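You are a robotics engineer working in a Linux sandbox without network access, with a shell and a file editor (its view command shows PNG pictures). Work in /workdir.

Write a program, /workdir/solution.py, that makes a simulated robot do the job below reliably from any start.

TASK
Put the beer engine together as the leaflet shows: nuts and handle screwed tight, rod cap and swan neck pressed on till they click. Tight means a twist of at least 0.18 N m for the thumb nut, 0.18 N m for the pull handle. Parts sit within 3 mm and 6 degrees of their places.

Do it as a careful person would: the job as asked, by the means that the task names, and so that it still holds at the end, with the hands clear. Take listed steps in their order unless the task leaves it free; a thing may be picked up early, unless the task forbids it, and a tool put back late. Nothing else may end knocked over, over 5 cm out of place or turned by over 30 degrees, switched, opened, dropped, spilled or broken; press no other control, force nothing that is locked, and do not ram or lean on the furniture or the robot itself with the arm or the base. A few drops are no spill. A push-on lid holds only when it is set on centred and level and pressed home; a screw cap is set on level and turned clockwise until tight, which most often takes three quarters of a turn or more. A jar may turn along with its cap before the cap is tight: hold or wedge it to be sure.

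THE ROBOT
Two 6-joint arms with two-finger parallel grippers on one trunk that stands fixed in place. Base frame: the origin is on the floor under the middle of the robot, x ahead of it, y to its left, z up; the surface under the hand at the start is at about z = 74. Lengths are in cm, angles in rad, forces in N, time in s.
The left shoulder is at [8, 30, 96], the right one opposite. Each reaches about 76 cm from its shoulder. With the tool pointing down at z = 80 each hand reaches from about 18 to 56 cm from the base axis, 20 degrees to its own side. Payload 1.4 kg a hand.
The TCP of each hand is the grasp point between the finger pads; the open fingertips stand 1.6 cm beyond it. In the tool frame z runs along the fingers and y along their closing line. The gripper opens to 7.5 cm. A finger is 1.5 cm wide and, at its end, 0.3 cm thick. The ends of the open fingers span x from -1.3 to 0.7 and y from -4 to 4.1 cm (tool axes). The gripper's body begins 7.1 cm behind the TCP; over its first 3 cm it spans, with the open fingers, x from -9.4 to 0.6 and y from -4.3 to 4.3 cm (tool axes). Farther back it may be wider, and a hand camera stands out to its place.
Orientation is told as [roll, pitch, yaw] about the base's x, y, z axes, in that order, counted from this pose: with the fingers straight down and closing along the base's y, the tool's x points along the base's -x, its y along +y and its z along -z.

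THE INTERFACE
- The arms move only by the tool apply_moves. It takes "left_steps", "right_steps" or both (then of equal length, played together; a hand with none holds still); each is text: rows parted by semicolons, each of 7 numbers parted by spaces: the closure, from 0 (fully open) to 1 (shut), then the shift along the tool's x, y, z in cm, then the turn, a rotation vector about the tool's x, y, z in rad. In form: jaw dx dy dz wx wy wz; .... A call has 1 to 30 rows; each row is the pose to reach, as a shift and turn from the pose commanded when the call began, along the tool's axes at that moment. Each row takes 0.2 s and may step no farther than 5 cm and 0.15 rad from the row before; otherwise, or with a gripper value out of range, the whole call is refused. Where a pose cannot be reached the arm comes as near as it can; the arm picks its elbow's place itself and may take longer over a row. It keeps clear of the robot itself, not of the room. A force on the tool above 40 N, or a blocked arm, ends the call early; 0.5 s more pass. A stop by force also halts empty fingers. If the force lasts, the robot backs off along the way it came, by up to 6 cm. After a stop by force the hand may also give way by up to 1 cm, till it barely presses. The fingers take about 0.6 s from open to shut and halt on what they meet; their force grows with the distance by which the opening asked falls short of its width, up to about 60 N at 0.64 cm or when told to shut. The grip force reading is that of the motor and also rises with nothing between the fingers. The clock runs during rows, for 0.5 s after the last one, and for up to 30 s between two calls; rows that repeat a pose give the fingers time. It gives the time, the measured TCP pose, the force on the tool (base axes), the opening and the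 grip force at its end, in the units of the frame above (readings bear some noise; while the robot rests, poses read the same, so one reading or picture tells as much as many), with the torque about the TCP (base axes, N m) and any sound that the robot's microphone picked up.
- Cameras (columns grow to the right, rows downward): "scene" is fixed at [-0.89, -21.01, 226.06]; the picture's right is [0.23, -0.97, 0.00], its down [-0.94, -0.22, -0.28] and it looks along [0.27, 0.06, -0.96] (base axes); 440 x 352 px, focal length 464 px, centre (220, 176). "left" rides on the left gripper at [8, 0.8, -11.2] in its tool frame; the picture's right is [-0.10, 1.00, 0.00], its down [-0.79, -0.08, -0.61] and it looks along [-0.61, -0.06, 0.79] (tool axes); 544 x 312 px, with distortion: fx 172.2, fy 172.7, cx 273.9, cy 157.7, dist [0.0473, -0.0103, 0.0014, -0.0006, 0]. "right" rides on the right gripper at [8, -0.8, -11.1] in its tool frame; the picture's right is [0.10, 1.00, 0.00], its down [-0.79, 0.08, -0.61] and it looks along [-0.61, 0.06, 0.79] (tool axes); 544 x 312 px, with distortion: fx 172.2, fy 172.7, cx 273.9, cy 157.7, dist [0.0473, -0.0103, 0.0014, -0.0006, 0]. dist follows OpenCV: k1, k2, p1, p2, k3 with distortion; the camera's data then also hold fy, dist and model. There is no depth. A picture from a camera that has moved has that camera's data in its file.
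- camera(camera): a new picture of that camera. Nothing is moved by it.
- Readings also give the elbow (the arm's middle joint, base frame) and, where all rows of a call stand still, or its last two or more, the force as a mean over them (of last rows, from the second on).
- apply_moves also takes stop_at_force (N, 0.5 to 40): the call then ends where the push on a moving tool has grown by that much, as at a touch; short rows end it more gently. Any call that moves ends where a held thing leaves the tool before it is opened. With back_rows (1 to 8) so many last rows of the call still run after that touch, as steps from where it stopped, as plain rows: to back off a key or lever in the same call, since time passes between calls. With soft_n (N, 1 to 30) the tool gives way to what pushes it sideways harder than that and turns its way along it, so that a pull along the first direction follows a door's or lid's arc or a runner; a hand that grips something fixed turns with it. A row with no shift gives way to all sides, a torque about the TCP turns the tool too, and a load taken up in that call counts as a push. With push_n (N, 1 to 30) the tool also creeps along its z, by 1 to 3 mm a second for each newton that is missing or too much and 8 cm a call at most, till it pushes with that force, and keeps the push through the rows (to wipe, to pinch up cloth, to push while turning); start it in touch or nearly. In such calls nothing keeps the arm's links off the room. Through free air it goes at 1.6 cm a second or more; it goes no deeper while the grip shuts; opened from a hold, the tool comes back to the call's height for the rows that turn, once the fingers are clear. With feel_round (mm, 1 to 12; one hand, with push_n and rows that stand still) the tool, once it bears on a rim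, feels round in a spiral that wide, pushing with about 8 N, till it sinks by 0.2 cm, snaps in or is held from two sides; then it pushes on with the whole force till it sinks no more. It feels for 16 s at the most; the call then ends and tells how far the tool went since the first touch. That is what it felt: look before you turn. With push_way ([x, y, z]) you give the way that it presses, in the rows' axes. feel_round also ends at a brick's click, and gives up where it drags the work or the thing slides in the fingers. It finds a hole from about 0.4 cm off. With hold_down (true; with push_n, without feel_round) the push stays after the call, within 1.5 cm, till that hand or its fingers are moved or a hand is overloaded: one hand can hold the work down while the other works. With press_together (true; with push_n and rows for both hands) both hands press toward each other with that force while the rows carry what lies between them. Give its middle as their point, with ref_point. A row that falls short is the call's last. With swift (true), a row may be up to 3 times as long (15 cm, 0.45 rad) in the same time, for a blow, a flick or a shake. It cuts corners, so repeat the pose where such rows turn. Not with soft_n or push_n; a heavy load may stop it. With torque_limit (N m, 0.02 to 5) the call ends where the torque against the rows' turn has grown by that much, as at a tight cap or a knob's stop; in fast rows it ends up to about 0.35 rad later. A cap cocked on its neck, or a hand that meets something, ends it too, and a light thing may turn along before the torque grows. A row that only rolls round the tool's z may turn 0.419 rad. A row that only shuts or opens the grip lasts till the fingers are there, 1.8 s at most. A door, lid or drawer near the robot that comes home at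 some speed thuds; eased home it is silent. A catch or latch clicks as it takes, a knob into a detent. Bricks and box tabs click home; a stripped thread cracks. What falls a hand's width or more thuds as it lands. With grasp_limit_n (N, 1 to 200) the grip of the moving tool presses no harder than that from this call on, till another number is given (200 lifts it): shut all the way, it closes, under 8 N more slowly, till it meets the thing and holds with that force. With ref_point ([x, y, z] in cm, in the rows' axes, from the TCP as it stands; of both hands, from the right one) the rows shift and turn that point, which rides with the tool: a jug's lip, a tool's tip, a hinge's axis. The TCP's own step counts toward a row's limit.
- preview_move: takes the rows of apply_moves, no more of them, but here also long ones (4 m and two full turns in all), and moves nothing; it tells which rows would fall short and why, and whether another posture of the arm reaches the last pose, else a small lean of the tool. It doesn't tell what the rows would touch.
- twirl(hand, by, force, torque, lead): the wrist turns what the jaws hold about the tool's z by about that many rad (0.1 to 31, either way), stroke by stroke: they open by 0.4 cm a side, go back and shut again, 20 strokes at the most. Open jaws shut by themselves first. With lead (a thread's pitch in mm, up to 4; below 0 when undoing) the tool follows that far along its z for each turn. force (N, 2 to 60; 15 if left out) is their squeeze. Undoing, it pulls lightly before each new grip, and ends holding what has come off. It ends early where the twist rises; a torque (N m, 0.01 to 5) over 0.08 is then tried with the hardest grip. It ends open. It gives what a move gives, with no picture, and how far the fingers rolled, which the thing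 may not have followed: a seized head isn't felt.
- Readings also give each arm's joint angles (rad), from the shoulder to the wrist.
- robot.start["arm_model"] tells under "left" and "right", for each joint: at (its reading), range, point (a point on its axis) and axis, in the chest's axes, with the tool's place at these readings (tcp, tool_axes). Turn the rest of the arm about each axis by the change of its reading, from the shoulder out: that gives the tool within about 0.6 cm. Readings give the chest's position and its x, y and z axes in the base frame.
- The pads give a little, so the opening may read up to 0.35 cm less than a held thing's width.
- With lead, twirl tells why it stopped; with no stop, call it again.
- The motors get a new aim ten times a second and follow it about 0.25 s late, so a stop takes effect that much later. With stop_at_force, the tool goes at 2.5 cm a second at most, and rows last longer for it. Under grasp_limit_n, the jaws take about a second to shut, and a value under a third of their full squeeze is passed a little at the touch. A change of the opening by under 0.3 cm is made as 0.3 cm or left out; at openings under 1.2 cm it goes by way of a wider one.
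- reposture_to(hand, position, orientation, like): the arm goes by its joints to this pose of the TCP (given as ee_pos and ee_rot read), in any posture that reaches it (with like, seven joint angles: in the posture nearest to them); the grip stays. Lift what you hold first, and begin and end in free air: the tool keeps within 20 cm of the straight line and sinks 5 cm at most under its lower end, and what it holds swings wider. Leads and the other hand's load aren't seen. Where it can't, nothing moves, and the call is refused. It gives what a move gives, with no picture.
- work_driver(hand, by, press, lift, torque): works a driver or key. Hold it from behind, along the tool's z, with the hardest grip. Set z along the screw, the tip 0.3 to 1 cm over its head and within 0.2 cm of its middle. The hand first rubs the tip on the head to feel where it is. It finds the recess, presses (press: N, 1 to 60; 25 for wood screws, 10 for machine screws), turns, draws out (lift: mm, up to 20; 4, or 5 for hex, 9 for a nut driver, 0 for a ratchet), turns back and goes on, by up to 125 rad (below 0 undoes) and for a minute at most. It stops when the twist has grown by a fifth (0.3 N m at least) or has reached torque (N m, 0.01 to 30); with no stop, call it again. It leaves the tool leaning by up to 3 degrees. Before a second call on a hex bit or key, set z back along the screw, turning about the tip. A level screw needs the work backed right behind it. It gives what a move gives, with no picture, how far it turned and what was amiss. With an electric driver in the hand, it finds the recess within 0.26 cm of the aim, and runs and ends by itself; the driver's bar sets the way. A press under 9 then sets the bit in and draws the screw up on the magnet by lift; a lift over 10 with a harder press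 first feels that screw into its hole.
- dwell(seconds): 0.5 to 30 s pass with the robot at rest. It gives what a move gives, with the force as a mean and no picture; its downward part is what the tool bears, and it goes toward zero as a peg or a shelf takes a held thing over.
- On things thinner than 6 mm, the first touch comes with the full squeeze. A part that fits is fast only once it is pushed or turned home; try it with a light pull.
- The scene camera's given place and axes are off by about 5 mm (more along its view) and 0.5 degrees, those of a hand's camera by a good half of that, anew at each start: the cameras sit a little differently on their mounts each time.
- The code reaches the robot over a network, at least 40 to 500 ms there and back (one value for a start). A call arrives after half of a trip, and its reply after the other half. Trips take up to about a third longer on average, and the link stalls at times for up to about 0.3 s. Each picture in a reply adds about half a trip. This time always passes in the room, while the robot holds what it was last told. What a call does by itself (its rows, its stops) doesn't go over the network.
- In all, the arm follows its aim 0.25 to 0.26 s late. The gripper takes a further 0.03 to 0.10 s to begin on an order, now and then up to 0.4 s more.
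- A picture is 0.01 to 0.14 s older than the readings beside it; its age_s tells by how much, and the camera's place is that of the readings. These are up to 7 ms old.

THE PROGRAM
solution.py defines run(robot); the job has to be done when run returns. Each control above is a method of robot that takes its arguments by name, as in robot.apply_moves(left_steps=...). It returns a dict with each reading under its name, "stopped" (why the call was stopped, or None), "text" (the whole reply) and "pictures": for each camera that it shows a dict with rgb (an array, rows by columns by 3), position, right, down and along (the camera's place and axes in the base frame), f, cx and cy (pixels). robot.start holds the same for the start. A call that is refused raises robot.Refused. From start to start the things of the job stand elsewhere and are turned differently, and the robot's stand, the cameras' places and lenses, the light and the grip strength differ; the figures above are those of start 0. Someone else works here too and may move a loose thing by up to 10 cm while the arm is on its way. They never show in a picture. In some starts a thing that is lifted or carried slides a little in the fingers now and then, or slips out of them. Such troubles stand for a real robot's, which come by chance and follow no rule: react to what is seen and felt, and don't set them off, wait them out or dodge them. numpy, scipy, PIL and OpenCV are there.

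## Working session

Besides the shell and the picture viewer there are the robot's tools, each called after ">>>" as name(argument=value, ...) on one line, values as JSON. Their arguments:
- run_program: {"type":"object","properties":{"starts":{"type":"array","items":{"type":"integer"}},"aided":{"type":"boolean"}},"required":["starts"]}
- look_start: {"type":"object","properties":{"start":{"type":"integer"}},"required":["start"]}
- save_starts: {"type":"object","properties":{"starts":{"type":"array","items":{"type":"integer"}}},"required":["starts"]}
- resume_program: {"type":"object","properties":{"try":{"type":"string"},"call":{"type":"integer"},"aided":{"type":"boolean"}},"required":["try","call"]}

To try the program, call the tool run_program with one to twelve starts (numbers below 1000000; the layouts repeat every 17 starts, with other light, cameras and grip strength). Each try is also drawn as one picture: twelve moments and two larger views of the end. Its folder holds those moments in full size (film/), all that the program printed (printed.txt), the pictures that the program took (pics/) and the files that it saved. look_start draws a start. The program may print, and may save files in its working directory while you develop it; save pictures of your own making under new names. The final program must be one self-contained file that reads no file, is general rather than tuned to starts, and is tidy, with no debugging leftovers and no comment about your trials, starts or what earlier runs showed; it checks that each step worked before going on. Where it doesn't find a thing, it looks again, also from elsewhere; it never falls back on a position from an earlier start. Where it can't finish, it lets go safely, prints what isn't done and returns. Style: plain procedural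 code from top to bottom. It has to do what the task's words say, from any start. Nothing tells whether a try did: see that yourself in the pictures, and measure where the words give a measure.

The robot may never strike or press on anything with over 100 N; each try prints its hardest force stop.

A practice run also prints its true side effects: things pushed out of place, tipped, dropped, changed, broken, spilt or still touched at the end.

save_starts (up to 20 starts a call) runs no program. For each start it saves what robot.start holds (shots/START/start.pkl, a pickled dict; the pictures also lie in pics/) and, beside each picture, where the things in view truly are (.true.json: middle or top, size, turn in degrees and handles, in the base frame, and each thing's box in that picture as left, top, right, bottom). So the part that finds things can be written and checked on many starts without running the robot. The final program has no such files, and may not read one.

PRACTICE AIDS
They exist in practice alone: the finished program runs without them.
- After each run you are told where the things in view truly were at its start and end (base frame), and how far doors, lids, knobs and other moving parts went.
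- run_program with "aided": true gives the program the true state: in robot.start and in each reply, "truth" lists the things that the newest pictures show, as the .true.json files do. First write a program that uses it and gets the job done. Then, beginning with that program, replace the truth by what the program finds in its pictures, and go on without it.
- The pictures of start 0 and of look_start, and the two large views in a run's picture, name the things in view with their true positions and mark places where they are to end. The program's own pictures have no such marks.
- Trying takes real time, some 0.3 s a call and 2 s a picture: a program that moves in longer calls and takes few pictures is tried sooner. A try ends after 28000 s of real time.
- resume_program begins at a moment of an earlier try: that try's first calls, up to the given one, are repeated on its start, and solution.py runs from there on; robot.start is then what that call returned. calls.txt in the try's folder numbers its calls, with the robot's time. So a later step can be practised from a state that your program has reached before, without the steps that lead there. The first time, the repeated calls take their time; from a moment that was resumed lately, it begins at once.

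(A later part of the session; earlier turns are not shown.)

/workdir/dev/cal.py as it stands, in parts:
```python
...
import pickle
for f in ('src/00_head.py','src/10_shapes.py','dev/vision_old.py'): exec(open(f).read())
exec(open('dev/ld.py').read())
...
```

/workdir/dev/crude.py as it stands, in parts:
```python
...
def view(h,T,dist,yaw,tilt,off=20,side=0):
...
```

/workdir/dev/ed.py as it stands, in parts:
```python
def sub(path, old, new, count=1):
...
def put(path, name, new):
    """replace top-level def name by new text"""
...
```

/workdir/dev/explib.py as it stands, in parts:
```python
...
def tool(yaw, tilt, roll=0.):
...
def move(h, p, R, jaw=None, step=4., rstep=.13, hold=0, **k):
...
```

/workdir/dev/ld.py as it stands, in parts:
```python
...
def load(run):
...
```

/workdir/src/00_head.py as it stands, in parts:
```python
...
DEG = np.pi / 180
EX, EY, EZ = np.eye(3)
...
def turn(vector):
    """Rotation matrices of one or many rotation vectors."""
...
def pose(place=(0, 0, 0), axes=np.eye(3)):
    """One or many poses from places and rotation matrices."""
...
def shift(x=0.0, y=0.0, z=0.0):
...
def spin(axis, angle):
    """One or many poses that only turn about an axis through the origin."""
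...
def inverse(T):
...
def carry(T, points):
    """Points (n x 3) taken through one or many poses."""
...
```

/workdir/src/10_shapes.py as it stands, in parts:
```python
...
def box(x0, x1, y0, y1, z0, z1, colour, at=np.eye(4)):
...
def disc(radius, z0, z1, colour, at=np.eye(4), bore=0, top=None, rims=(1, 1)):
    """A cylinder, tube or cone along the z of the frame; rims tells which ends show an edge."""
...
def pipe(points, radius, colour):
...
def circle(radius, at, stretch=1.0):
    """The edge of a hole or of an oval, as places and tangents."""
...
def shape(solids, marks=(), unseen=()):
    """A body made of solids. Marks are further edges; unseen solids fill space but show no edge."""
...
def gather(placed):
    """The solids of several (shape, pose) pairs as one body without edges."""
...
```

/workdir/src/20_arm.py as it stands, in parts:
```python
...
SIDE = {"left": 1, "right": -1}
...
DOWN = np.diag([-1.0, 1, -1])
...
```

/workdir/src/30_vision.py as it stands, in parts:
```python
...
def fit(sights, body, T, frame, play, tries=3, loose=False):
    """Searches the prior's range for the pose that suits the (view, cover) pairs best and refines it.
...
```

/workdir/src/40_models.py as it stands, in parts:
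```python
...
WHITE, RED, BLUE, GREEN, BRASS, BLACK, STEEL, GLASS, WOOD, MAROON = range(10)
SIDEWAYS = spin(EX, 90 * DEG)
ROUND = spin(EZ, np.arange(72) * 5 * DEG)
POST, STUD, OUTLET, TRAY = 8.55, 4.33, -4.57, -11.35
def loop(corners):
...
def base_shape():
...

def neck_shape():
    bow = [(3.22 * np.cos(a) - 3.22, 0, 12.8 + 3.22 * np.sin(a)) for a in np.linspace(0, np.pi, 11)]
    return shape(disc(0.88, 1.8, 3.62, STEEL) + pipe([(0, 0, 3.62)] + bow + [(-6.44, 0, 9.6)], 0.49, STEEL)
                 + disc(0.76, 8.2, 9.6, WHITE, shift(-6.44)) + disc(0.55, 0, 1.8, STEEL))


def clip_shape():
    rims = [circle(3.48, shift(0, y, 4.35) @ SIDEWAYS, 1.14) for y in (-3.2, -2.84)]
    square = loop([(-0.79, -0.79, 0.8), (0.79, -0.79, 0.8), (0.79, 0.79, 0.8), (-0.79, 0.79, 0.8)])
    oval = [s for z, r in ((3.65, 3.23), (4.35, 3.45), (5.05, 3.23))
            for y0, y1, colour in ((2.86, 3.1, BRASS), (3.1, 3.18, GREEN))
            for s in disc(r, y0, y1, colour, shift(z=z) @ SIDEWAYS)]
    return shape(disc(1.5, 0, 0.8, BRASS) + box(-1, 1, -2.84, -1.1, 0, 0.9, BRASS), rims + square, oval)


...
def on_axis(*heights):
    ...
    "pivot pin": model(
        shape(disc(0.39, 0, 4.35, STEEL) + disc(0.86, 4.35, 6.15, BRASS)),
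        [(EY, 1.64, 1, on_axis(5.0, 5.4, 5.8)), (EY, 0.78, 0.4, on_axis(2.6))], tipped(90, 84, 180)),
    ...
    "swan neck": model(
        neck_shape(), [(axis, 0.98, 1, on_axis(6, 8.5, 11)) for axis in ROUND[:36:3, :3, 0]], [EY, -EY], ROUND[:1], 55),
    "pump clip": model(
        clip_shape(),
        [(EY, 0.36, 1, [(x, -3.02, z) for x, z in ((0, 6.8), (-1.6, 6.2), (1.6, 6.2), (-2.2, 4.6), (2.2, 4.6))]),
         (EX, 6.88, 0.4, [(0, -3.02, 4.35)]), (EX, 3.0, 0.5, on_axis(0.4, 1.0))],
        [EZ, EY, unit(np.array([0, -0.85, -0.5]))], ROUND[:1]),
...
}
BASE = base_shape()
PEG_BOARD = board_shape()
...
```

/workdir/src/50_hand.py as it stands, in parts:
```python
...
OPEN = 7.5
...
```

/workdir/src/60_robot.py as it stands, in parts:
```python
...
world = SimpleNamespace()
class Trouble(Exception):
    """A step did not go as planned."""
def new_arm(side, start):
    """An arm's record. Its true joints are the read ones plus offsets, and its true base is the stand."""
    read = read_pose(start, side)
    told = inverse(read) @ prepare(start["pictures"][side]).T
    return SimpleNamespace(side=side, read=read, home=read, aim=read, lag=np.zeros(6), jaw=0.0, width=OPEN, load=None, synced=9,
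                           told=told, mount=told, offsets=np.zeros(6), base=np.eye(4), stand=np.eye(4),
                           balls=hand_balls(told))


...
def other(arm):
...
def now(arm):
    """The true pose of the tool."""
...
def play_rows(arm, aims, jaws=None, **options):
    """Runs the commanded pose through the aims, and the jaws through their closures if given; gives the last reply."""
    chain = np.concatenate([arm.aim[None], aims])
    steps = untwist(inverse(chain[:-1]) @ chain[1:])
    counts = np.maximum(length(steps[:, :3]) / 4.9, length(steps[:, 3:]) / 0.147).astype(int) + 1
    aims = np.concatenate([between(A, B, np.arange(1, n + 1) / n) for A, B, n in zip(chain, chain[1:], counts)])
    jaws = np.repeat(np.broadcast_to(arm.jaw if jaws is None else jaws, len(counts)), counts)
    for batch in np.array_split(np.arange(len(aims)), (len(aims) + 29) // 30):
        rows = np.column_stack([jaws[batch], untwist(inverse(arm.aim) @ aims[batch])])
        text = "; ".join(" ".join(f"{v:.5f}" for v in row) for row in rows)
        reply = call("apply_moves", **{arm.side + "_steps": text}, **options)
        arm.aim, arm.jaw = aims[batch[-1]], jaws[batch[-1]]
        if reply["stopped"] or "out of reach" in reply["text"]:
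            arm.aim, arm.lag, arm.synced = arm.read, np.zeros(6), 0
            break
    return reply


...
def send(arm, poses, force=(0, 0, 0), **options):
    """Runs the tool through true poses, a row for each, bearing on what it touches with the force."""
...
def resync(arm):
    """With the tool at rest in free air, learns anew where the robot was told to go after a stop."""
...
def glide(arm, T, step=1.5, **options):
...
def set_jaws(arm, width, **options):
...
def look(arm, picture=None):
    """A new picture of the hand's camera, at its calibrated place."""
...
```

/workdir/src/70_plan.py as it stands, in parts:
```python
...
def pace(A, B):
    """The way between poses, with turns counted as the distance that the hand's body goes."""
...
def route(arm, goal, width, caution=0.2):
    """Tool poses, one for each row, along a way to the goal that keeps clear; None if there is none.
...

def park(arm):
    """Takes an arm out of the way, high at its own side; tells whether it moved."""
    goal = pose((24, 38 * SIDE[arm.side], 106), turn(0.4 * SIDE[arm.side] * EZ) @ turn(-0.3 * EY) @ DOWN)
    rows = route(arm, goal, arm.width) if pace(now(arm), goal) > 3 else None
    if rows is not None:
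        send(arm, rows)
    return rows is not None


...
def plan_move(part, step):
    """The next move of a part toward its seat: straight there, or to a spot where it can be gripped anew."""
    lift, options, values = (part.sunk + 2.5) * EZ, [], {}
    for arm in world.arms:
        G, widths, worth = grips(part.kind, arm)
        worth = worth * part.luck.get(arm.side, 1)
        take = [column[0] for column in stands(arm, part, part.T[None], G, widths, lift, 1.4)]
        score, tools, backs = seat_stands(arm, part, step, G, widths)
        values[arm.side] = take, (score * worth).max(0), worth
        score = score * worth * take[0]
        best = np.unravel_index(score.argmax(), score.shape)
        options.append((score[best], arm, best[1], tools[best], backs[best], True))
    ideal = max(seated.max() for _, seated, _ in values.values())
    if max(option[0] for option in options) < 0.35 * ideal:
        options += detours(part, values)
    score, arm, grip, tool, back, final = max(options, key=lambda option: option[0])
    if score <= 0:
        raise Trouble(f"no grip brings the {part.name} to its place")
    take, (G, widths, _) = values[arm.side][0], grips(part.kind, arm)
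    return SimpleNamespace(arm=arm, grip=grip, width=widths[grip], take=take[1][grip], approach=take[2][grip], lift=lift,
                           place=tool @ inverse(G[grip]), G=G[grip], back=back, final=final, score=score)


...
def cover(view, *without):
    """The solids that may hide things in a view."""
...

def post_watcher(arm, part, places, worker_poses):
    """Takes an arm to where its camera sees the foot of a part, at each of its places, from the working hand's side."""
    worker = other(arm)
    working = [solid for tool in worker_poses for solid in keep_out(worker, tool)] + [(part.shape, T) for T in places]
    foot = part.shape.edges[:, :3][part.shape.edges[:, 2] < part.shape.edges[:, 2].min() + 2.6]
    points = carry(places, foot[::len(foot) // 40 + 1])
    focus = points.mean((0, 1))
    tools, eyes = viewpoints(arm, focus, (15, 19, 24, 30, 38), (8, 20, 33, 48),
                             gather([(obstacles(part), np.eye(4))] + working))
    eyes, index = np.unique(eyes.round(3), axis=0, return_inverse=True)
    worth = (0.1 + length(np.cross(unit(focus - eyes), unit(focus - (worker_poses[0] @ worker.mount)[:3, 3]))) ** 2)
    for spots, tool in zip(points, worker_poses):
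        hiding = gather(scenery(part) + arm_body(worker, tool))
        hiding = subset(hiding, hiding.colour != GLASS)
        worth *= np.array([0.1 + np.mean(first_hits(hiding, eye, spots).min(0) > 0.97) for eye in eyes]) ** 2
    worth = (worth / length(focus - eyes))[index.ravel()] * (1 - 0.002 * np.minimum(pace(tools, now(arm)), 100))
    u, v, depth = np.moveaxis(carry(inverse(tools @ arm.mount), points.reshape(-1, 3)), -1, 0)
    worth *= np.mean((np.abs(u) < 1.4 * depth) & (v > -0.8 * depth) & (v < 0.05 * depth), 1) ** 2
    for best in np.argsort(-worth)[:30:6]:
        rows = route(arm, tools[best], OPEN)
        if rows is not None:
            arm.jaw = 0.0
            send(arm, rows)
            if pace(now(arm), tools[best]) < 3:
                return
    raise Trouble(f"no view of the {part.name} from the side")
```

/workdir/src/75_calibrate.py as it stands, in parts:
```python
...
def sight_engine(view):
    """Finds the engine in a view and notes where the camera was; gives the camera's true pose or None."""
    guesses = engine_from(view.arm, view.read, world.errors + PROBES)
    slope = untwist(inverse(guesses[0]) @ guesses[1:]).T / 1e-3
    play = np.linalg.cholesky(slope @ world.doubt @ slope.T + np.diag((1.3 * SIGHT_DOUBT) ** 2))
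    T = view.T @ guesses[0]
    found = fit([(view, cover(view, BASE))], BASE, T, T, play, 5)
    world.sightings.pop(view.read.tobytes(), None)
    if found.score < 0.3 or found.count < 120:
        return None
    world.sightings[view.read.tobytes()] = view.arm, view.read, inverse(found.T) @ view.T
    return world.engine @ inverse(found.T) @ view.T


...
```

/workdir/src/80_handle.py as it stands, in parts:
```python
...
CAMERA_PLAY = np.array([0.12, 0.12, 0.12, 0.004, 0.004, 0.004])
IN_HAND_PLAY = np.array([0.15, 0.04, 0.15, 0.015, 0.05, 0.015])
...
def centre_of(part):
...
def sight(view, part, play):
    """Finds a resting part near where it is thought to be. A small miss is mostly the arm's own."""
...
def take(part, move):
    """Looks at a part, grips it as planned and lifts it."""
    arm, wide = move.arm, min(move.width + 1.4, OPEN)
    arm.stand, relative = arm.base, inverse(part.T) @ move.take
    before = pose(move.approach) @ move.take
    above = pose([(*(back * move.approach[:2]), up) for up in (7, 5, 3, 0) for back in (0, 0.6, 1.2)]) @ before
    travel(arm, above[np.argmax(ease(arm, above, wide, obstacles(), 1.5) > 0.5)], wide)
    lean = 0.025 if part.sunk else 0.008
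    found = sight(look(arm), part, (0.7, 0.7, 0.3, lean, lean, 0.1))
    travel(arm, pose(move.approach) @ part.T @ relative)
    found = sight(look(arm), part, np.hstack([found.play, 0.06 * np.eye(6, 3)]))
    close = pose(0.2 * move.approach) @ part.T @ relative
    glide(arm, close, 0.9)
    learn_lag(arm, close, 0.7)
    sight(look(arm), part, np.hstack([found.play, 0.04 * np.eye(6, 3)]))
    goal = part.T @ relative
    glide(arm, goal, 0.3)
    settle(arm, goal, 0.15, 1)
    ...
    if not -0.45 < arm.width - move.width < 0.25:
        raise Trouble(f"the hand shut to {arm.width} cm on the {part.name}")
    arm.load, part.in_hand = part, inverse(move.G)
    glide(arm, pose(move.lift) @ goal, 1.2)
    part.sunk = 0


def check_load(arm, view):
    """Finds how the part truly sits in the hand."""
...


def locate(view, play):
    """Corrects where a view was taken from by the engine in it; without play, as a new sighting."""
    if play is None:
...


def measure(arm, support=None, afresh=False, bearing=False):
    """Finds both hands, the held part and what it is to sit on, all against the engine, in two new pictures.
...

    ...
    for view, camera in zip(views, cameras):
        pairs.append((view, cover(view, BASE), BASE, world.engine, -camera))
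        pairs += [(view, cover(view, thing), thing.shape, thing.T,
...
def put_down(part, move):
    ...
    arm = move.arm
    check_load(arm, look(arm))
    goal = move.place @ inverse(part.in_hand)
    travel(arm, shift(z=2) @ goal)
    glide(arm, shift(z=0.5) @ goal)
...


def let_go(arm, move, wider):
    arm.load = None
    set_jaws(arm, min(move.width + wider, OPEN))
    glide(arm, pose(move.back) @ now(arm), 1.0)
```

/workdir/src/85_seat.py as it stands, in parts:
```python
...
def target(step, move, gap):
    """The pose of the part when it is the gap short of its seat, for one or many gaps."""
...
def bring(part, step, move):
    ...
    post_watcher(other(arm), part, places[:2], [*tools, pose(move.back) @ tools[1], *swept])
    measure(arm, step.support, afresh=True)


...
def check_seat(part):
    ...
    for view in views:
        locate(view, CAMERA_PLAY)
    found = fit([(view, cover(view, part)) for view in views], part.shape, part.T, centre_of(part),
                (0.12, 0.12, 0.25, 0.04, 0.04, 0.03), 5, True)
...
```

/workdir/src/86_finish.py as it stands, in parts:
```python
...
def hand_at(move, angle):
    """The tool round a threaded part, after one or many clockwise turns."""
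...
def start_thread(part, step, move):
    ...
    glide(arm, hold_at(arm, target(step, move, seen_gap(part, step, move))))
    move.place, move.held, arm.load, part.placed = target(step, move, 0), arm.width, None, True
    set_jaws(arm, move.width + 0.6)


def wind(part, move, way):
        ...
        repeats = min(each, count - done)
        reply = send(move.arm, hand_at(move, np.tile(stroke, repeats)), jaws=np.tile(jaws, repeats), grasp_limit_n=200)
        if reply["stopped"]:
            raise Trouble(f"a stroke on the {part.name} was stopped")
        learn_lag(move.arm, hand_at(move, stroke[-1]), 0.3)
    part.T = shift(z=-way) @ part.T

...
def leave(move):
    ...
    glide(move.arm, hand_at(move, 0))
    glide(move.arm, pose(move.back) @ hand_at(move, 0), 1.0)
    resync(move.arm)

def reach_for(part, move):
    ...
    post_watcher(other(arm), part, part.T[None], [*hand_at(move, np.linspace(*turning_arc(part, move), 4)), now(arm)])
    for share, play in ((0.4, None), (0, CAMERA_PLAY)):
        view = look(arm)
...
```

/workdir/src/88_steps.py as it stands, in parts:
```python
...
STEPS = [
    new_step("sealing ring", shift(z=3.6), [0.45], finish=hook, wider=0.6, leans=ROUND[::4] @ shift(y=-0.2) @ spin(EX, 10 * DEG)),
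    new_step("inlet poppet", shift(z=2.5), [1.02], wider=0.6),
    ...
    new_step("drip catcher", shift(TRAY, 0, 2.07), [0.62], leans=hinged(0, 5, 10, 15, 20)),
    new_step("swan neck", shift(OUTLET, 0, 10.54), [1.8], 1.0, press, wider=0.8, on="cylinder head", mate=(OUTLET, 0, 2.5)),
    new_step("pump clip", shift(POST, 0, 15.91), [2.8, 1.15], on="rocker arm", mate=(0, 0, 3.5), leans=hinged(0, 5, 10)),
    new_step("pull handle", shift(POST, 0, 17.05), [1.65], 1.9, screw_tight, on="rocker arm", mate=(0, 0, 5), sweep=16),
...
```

View /workdir/tmp/a.png

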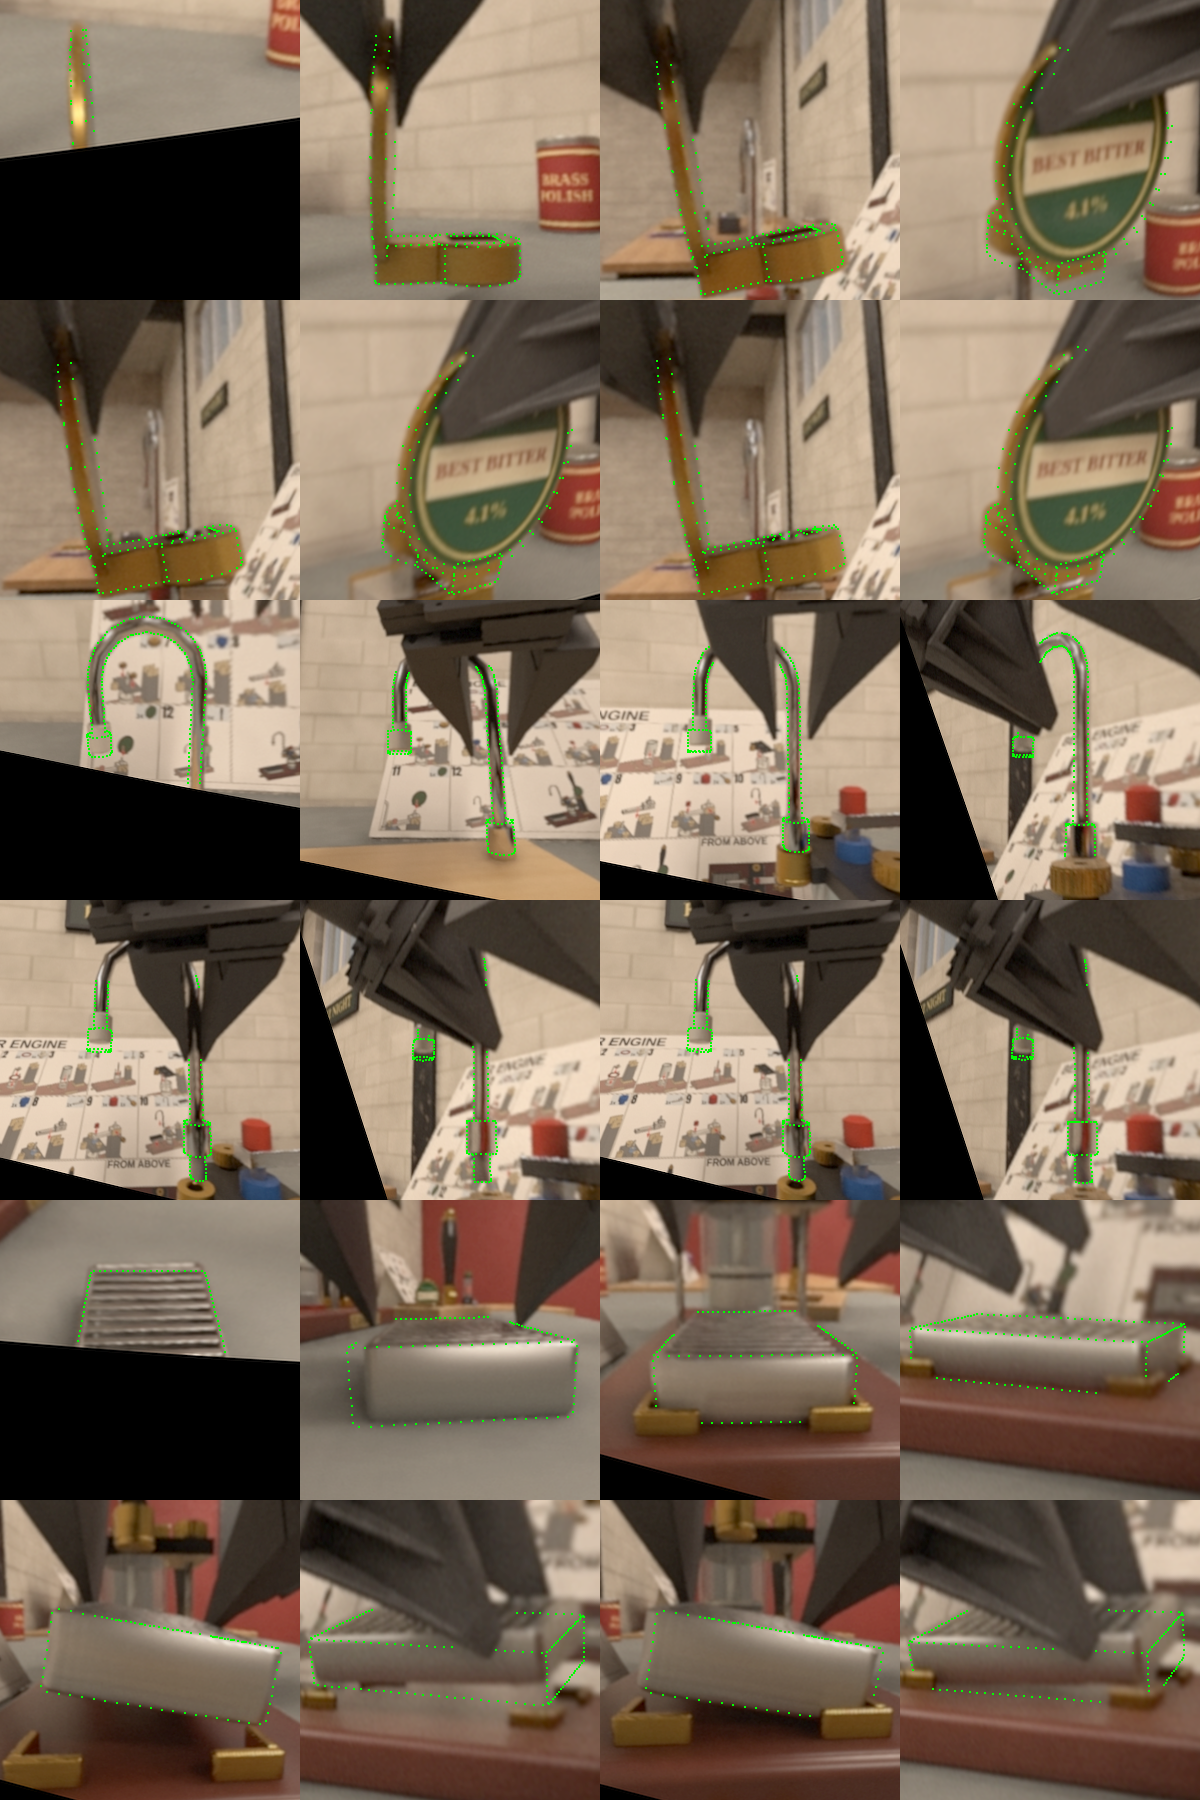

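```bash
cd /workdir
cat > tmp/e.py <<'E'
exec(open('/workdir/dev/ed.py').read())
m='src/40_models.py'
put(m,'neck_shape','''def neck_shape():
    bow = [(3.26 * np.cos(a) - 3.26, 0, 12.82 + 3.26 * np.sin(a)) for a in np.linspace(0, np.pi, 11)]
    return shape(disc(0.87, 1.57, 3.42, STEEL) + pipe([(0, 0, 3.42)] + bow + [(-6.52, 0, 9.5)], 0.44, STEEL)
                 + disc(0.76, 8.12, 9.5, WHITE, shift(-6.52)) + disc(0.51, 0, 1.57, STEEL))''')
put(m,'clip_shape','''def clip_shape():
    rims = [circle(r, shift(0, y, 4.45) @ SIDEWAYS, 1.14) for r, y in ((3.46, -2.85), (3.46, -3.19), (3.2, -3.22))]
    square = loop([(-0.81, -0.81, 1.13), (0.81, -0.81, 1.13), (0.81, 0.81, 1.13), (-0.81, 0.81, 1.13)])
    oval = [s for z, r in ((3.75, 3.2), (4.45, 3.43), (5.15, 3.2))
            for y0, y1, colour in ((2.85, 3.1, BRASS), (3.1, 3.19, GREEN))
            for s in disc(r, y0, y1, colour, shift(z=z) @ SIDEWAYS)]
    return shape(disc(1.5, 0, 1.13, BRASS) + box(-1, 1, -3.19, -1.1, 0, 1.13, BRASS), rims + square, oval)''')
sub(m,'(axis, 0.98, 1,','(axis, 0.88, 1,')
sub(m,'(EY, 0.36, 1, [(x, -3.02, z) for x, z in ((0, 6.8), (-1.6, 6.2), (1.6, 6.2), (-2.2, 4.6), (2.2, 4.6))])','(EY, 0.34, 1, [(x, -3.02, z) for x, z in ((0, 6.9), (-1.6, 6.3), (1.6, 6.3), (-2.2, 4.7), (2.2, 4.7))])')
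sub(m,'(EX, 6.88, 0.4, [(0, -3.02, 4.35)]), (EX, 3.0, 0.5, on_axis(0.4, 1.0))','(EX, 6.86, 0.4, [(0, -3.02, 4.45)]), (EX, 3.0, 0.5, on_axis(0.6, 1.2))')
sub(m,'disc(0.86, 4.35, 6.15, BRASS)','disc(0.83, 4.35, 6.16, BRASS)')
s='src/88_steps.py'
sub(s,'shift(OUTLET, 0, 10.54), [1.8], 1.0','shift(OUTLET, 0, 10.76), [1.57], 0.8')
sub(s,'[2.8, 1.15], on=','[2.78, 1.14], 0.35, on=')
sub(s,'shift(z=3.6), [0.45], finish=hook, wider=0.6, leans=ROUND[::4] @ shift(y=-0.2) @ spin(EX, 10 * DEG))','shift(z=2.07), [0.45], finish=hook, wider=0.6,\n             leans=ROUND[::4] @ shift(0, -0.2, 1.53) @ spin(EX, 10 * DEG))')
put('src/10_shapes.py','subset','''def merge(placed):
    """Several (shape, pose) pairs as one shape."""
    body = gather(placed)
    body.edges, body.flanks = (np.vstack([np.hstack([carry(T, rows[:, :3]), rows[:, 3:6] @ T[:3, :3].T, rows[:, 6:]])
                                          for rows, T in ((getattr(s, k), T) for s, T in placed)]) for k in ("edges", "flanks"))
    return body


def subset(body, keep):
    return SimpleNamespace(**{k: getattr(body, k)[keep] for k in ("T", "size", "bore", "round", "colour")})''')
p='src/70_plan.py'
sub(p,'def post_watcher(','''def landmark(view, *without):
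    """The base and the parts that sit firm on it, as the solids that may hide them in a view and as one shape."""
    parts = [thing for thing in world.things if thing.placed and thing.name in FIRM and not any(thing is w for w in without)]
    return cover(view, BASE, *parts), merge([(BASE, np.eye(4))] + [(p.shape, inverse(world.engine) @ p.T) for p in parts])


def post_watcher(''')
sub(m,'BASE = base_shape()','FIRM = ("cylinder head", "thumb nut", "gland bush", "rocker arm", "rod cap", "pivot pin", "pump clip")\nBASE = base_shape()')
sub(p,'''        worth = worth * part.luck.get(arm.side, 1)
''','''        for failed in part.failures:
            worth = worth * (1 - 0.6 * (failed.arm is arm) * np.exp(-(pace(G, failed.G) / 6) ** 2))
''')
sub(p,'''            arm.jaw = 0.0
            send(arm, rows)
            if pace(now(arm), tools[best]) < 3:
                return
''','''            arm.jaw = 0.0
            if follow(arm, rows):
                return
''')
put(p,'travel','''def follow(arm, rows):
    """Runs along a route; tells whether the tool got to its end."""
    arm.lag = np.zeros(6)
    send(arm, rows)
    resync(arm)
    return pace(now(arm), rows[-1]) < 3


def travel(arm, goal, width=None):
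    """Takes the tool to a pose by a way that keeps clear, and sets the opening of an empty hand."""
    for _ in range(3):
        rows = route(arm, goal, arm.width if width is None else max(width, arm.width))
        if rows is not None:
            arm.jaw = arm.jaw if width is None else 1 - width / OPEN
            if follow(arm, rows):
                return
        park(other(arm))
    raise Trouble(f"no clear way for the {arm.side} arm")''')
put(p,'park','''def park(arm):
    """Takes an arm out of the way, high at its own side; tells whether it is there."""
    goal = pose((24, 38 * SIDE[arm.side], 106), turn(0.4 * SIDE[arm.side] * EZ) @ turn(-0.3 * EY) @ DOWN)
    if pace(now(arm), goal) < 3:
        return True
    rows = route(arm, goal, arm.width)
    return rows is not None and follow(arm, rows)''')
r='src/60_robot.py'
sub(r,'''            arm.aim, arm.lag, arm.synced = arm.read, np.zeros(6), 0
            break''','''            arm.aim, arm.lag, arm.synced = arm.read, np.zeros(6), 0
            if reply["stopped"] and not ("torque_limit" in options and "torque" in reply["stopped"]):
                raise Trouble(f"the {arm.side} arm {reply['stopped']}")
            break''')
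sub(r,'width=OPEN, load=None, synced=9,\n                           told=told,','width=OPEN, load=None,\n                           synced=9, bearing=0, way_back=None, told=told,')
sub(r,'told=told, mount=told, offsets=np.zeros(6), base=np.eye(4), stand=np.eye(4),\n                           balls','told=told, mount=told, offsets=np.zeros(6),\n                           base=np.eye(4), stand=np.eye(4), balls')
sub('src/86_finish.py','''        reply = send(move.arm, hand_at(move, np.tile(stroke, repeats)), jaws=np.tile(jaws, repeats), grasp_limit_n=200)
        if reply["stopped"]:
            raise Trouble(f"a stroke on the {part.name} was stopped")
''','''        send(move.arm, hand_at(move, np.tile(stroke, repeats)), jaws=np.tile(jaws, repeats), grasp_limit_n=200)
''')
c='src/75_calibrate.py'
sub(c,'''    T = view.T @ guesses[0]
    found = fit([(view, cover(view, BASE))], BASE, T, T, play, 5)''','''    T, (hiding, body) = view.T @ guesses[0], landmark(view)
    found = fit([(view, hiding)], body, T, T, play, 5)''')
h='src/80_handle.py'
put(h,'locate','''def locate(view, play, *without):
    """Corrects where a view was taken from by the engine in it; without play, as a new sighting."""
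    camera = sight_engine(view) if play is None else None
    hiding, body = landmark(view, *without)
    for doubt in [2.5 * CAMERA_PLAY] if play is None else [play, 2.5 * play]:
        if camera is None:
            found = fit([(view, hiding)], body, world.engine, pose(view.tool[:3, 3]), doubt, 4)
            camera = world.engine @ inverse(found.T) @ view.T if found.score > 0.27 and found.count > 50 else None
    if camera is not None:
        view.T, view.tool = camera, camera @ inverse(view.arm.mount)
        view.hands[0] = view.hands[0][0], view.tool''')
sub(h,'pairs.append((view, cover(view, BASE), BASE, world.engine, -camera))','pairs.append((view, *landmark(view, support), world.engine, -camera))')
sub('src/85_seat.py','        locate(view, CAMERA_PLAY)\n','        locate(view, CAMERA_PLAY, part)\n')
sub('src/86_finish.py','        locate(view, play)\n','        locate(view, play, part)\n')
put(h,'sight','''def sight(view, part, play, least):
    """Finds a resting part near where it is thought to be. A small miss is mostly the arm's own."""
    found = fit([(view, cover(view, part))], part.shape, part.T, centre_of(part), play, 5, True)
    if found.count > 20 and found.score < least * 0.6 ** part.doubts:
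        part.doubts += 1
        raise Trouble(f"the {part.name} is not where it was")
    back = pose((carry(part.T, [part.kind.middle]) - carry(found.T, [part.kind.middle]))[0] * (0.7, 0.7, 1))
    part.T, view.T, view.arm.stand = back @ found.T, back @ view.T, back @ view.arm.stand
    return found''')
sub(h,'(0.7, 0.7, 0.3, lean, lean, 0.1))','(0.7, 0.7, 0.3, lean, lean, 0.1), 0.18)')
sub(h,'0.06 * np.eye(6, 3)]))','0.06 * np.eye(6, 3)]), 0.15)\n    arm.way_back = move.approach')
sub(h,'0.04 * np.eye(6, 3)]))','0.04 * np.eye(6, 3)]), 0.05)')
sub(h,'''        raise Trouble(f"the hand shut to {arm.width} cm on the {part.name}")
    arm.load, part.in_hand = part, inverse(move.G)
    glide(arm, pose(move.lift) @ goal, 1.2)
    part.sunk = 0''','''        part.failures.append(move)
        raise Trouble(f"the hand shut to {arm.width} cm on the {part.name}")
    arm.load, part.in_hand, part.move, move.held = part, inverse(move.G), move, arm.width
    glide(arm, pose(move.lift) @ goal, 1.2)
    arm.way_back, part.sunk, part.doubts = None, 0, 0''')
put(h,'check_load','''def holds(arm):
    return arm.load is not None and arm.width > arm.load.move.held - min(0.5, 0.5 * arm.load.move.held)


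def check_load(arm, view):
    """Finds how the part truly sits in the hand; it may have slid."""
    part = arm.load
    if not holds(arm):
        raise Trouble(f"the {part.name} slipped out of the hand")
    sights, T = [(view, cover(view, part))], view.tool @ part.in_hand
    found = fit(sights, part.shape, T, view.tool, IN_HAND_PLAY * (1, 1, 1, 1, 0.5, 1), 4, True)
    if found.score < 0.25:
        slid = fit(sights, part.shape, T, view.tool, IN_HAND_PLAY * (3, 1, 3, 1, 3, 1), 8, True)
        found = slid if slid.score > found.score + 0.1 else found
    part.in_hand = inverse(view.tool) @ found.T
    return found''')
put(h,'let_go','''def let_go(arm, move, wider):
    arm.load, arm.way_back = None, move.back
    set_jaws(arm, min(move.width + wider, OPEN))
    back_off(arm)


def back_off(arm):
    """Draws the hand away from what its fingers are round."""
    way, arm.way_back = arm.way_back, None
    if way is not None:
        glide(arm, pose(way) @ now(arm), 1.0)''')
f='src/86_finish.py'
sub(f,'move.place, move.held, arm.load, part.placed = target(step, move, 0), arm.width, None, True','move.place, move.held, part.placed = target(step, move, 0), arm.width, True\n    arm.load, arm.way_back = None, move.back')
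sub(f,'''    glide(move.arm, pose(move.back) @ hand_at(move, 0), 1.0)
''','''    back_off(move.arm)
''')
sub(f,'''    for share, play in ((0.4''','''    arm.way_back = move.back
    for share, play in ((0.4''')
sub('src/85_seat.py','''    measure(arm, step.support, afresh=True)
''','''    check_load(arm, look(arm))
    measure(arm, step.support, afresh=True)
''')
E
python3 tmp/e.py; python3 - <<'E'
import json,glob,numpy as np
np.set_printoptions(precision=1,suppress=True,linewidth=200)
for L in range(17):
    tr={}
    for c in ('scene','left','right'):
        d=json.load(open(f'/workdir/shots/{L}/pics/000_{c}.true.json')); d=d['things'] if isinstance(d,dict) else d
        for t in d: tr[t['name']]=t
    def rel(a,b):
        if a not in tr or b not in tr: return '-'
        y=np.radians(tr[b]['yaw']); R=np.array([[np.cos(y),np.sin(y)],[-np.sin(y),np.cos(y)]])
        return f"{R@(np.array(tr[a]['centre'][:2])-tr[b]['centre'][:2])}{(tr[a]['yaw']-tr[b]['yaw']+180)%360-180:.0f}"
    print(L,*[rel(a,'peg board') for a in ('sealing ring','pivot pin','pull handle')],rel('swan neck','parts block'),'|',*[f"{n[:4]}{tr[n]['centre'][:2]}{tr[n]['yaw']:.0f}" for n in tr if n in('leaflet','brass polish tin')], [n for n in tr if n not in 'sealing ring,inlet poppet,pump cylinder,piston,cylinder head,thumb nut,gland bush,rocker arm,rod cap,pivot pin,drip catcher,swan neck,pump clip,pull handle,leaflet,brass polish tin,peg board,parts block'.split(',')], tr.get('brass polish tin',{}).get('size'))
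E
```

```text
0 - - - [3.1 4. ]0 | [] None
1 [-6.5  0. ]0 [ 1.5 -1.2]0 [7.5 2. ]0 - | [] None
2 [-6.5 -0. ]0 [ 1.4 -1.3]0 [7.5 1.9]0 - | [] None
3 - - - [3. 4.]0 | [] None
4 - - - [3.  3.9]0 | [] None
5 [-6.6 -0.1]0 [ 1.5 -1.2]0 [7.4 2. ]0 - | [] None
6 [-6.5 -0.1]0 [ 1.5 -1.3]0 [7.5 2. ]0 - | [] None
7 [-6.4  0. ]0 [ 1.5 -1.2]0 [7.5 2.1]0 - | [] None
8 [-6.5  0. ]0 [ 1.5 -1.2]0 [7.5 2. ]0 - | [] None
9 - - - [3.1 3.9]0 | [] None
10 - - - [3. 4.]0 | [] None
11 - - - [3.1 4. ]0 | [] None
12 [-6.5 -0. ]0 [ 1.5 -1.2]0 [7.5 2. ]0 - | [] None
13 [-6.5  0. ]0 [ 1.5 -1.2]0 [7.5 2. ]0 - | [] None
14 - - - - | [] None
15 - - - [3.1 4. ]0 | [] None
16 - - - [3.1 3.9]0 | [] None
```

```bash
cd /workdir && ls && wc -l src/*.py dev/*.py
```

```text
dev
pics
runs
shots
solution.py
src
start0
tmp
    87 src/00_head.py
   159 src/10_shapes.py
    36 src/20_arm.py
   169 src/30_vision.py
   154 src/40_models.py
   113 src/50_hand.py
   165 src/60_robot.py
   334 src/70_plan.py
    83 src/75_calibrate.py
   149 src/80_handle.py
   128 src/85_seat.py
   158 src/86_finish.py
    37 src/88_steps.py
     8 dev/build.py
    95 dev/cal.py
    45 dev/crude.py
    25 dev/dim_models.py
    46 dev/dims.py
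    25 dev/dims_base.py
    27 dev/e1.py
    11 dev/ed.py
    38 dev/explib.py
    32 dev/feas.py
   173 dev/hooks.py
    16 dev/kin.py
    29 dev/ld.py
    18 dev/lg.py
    11 dev/lib.py
    34 dev/m_exp.py
    10 dev/m_run.py
    25 dev/off.py
    16 dev/pc.py
    13 dev/sn.py
    65 dev/steps.py
    19 dev/v.py
   153 dev/vision_old.py
  2706 total
```

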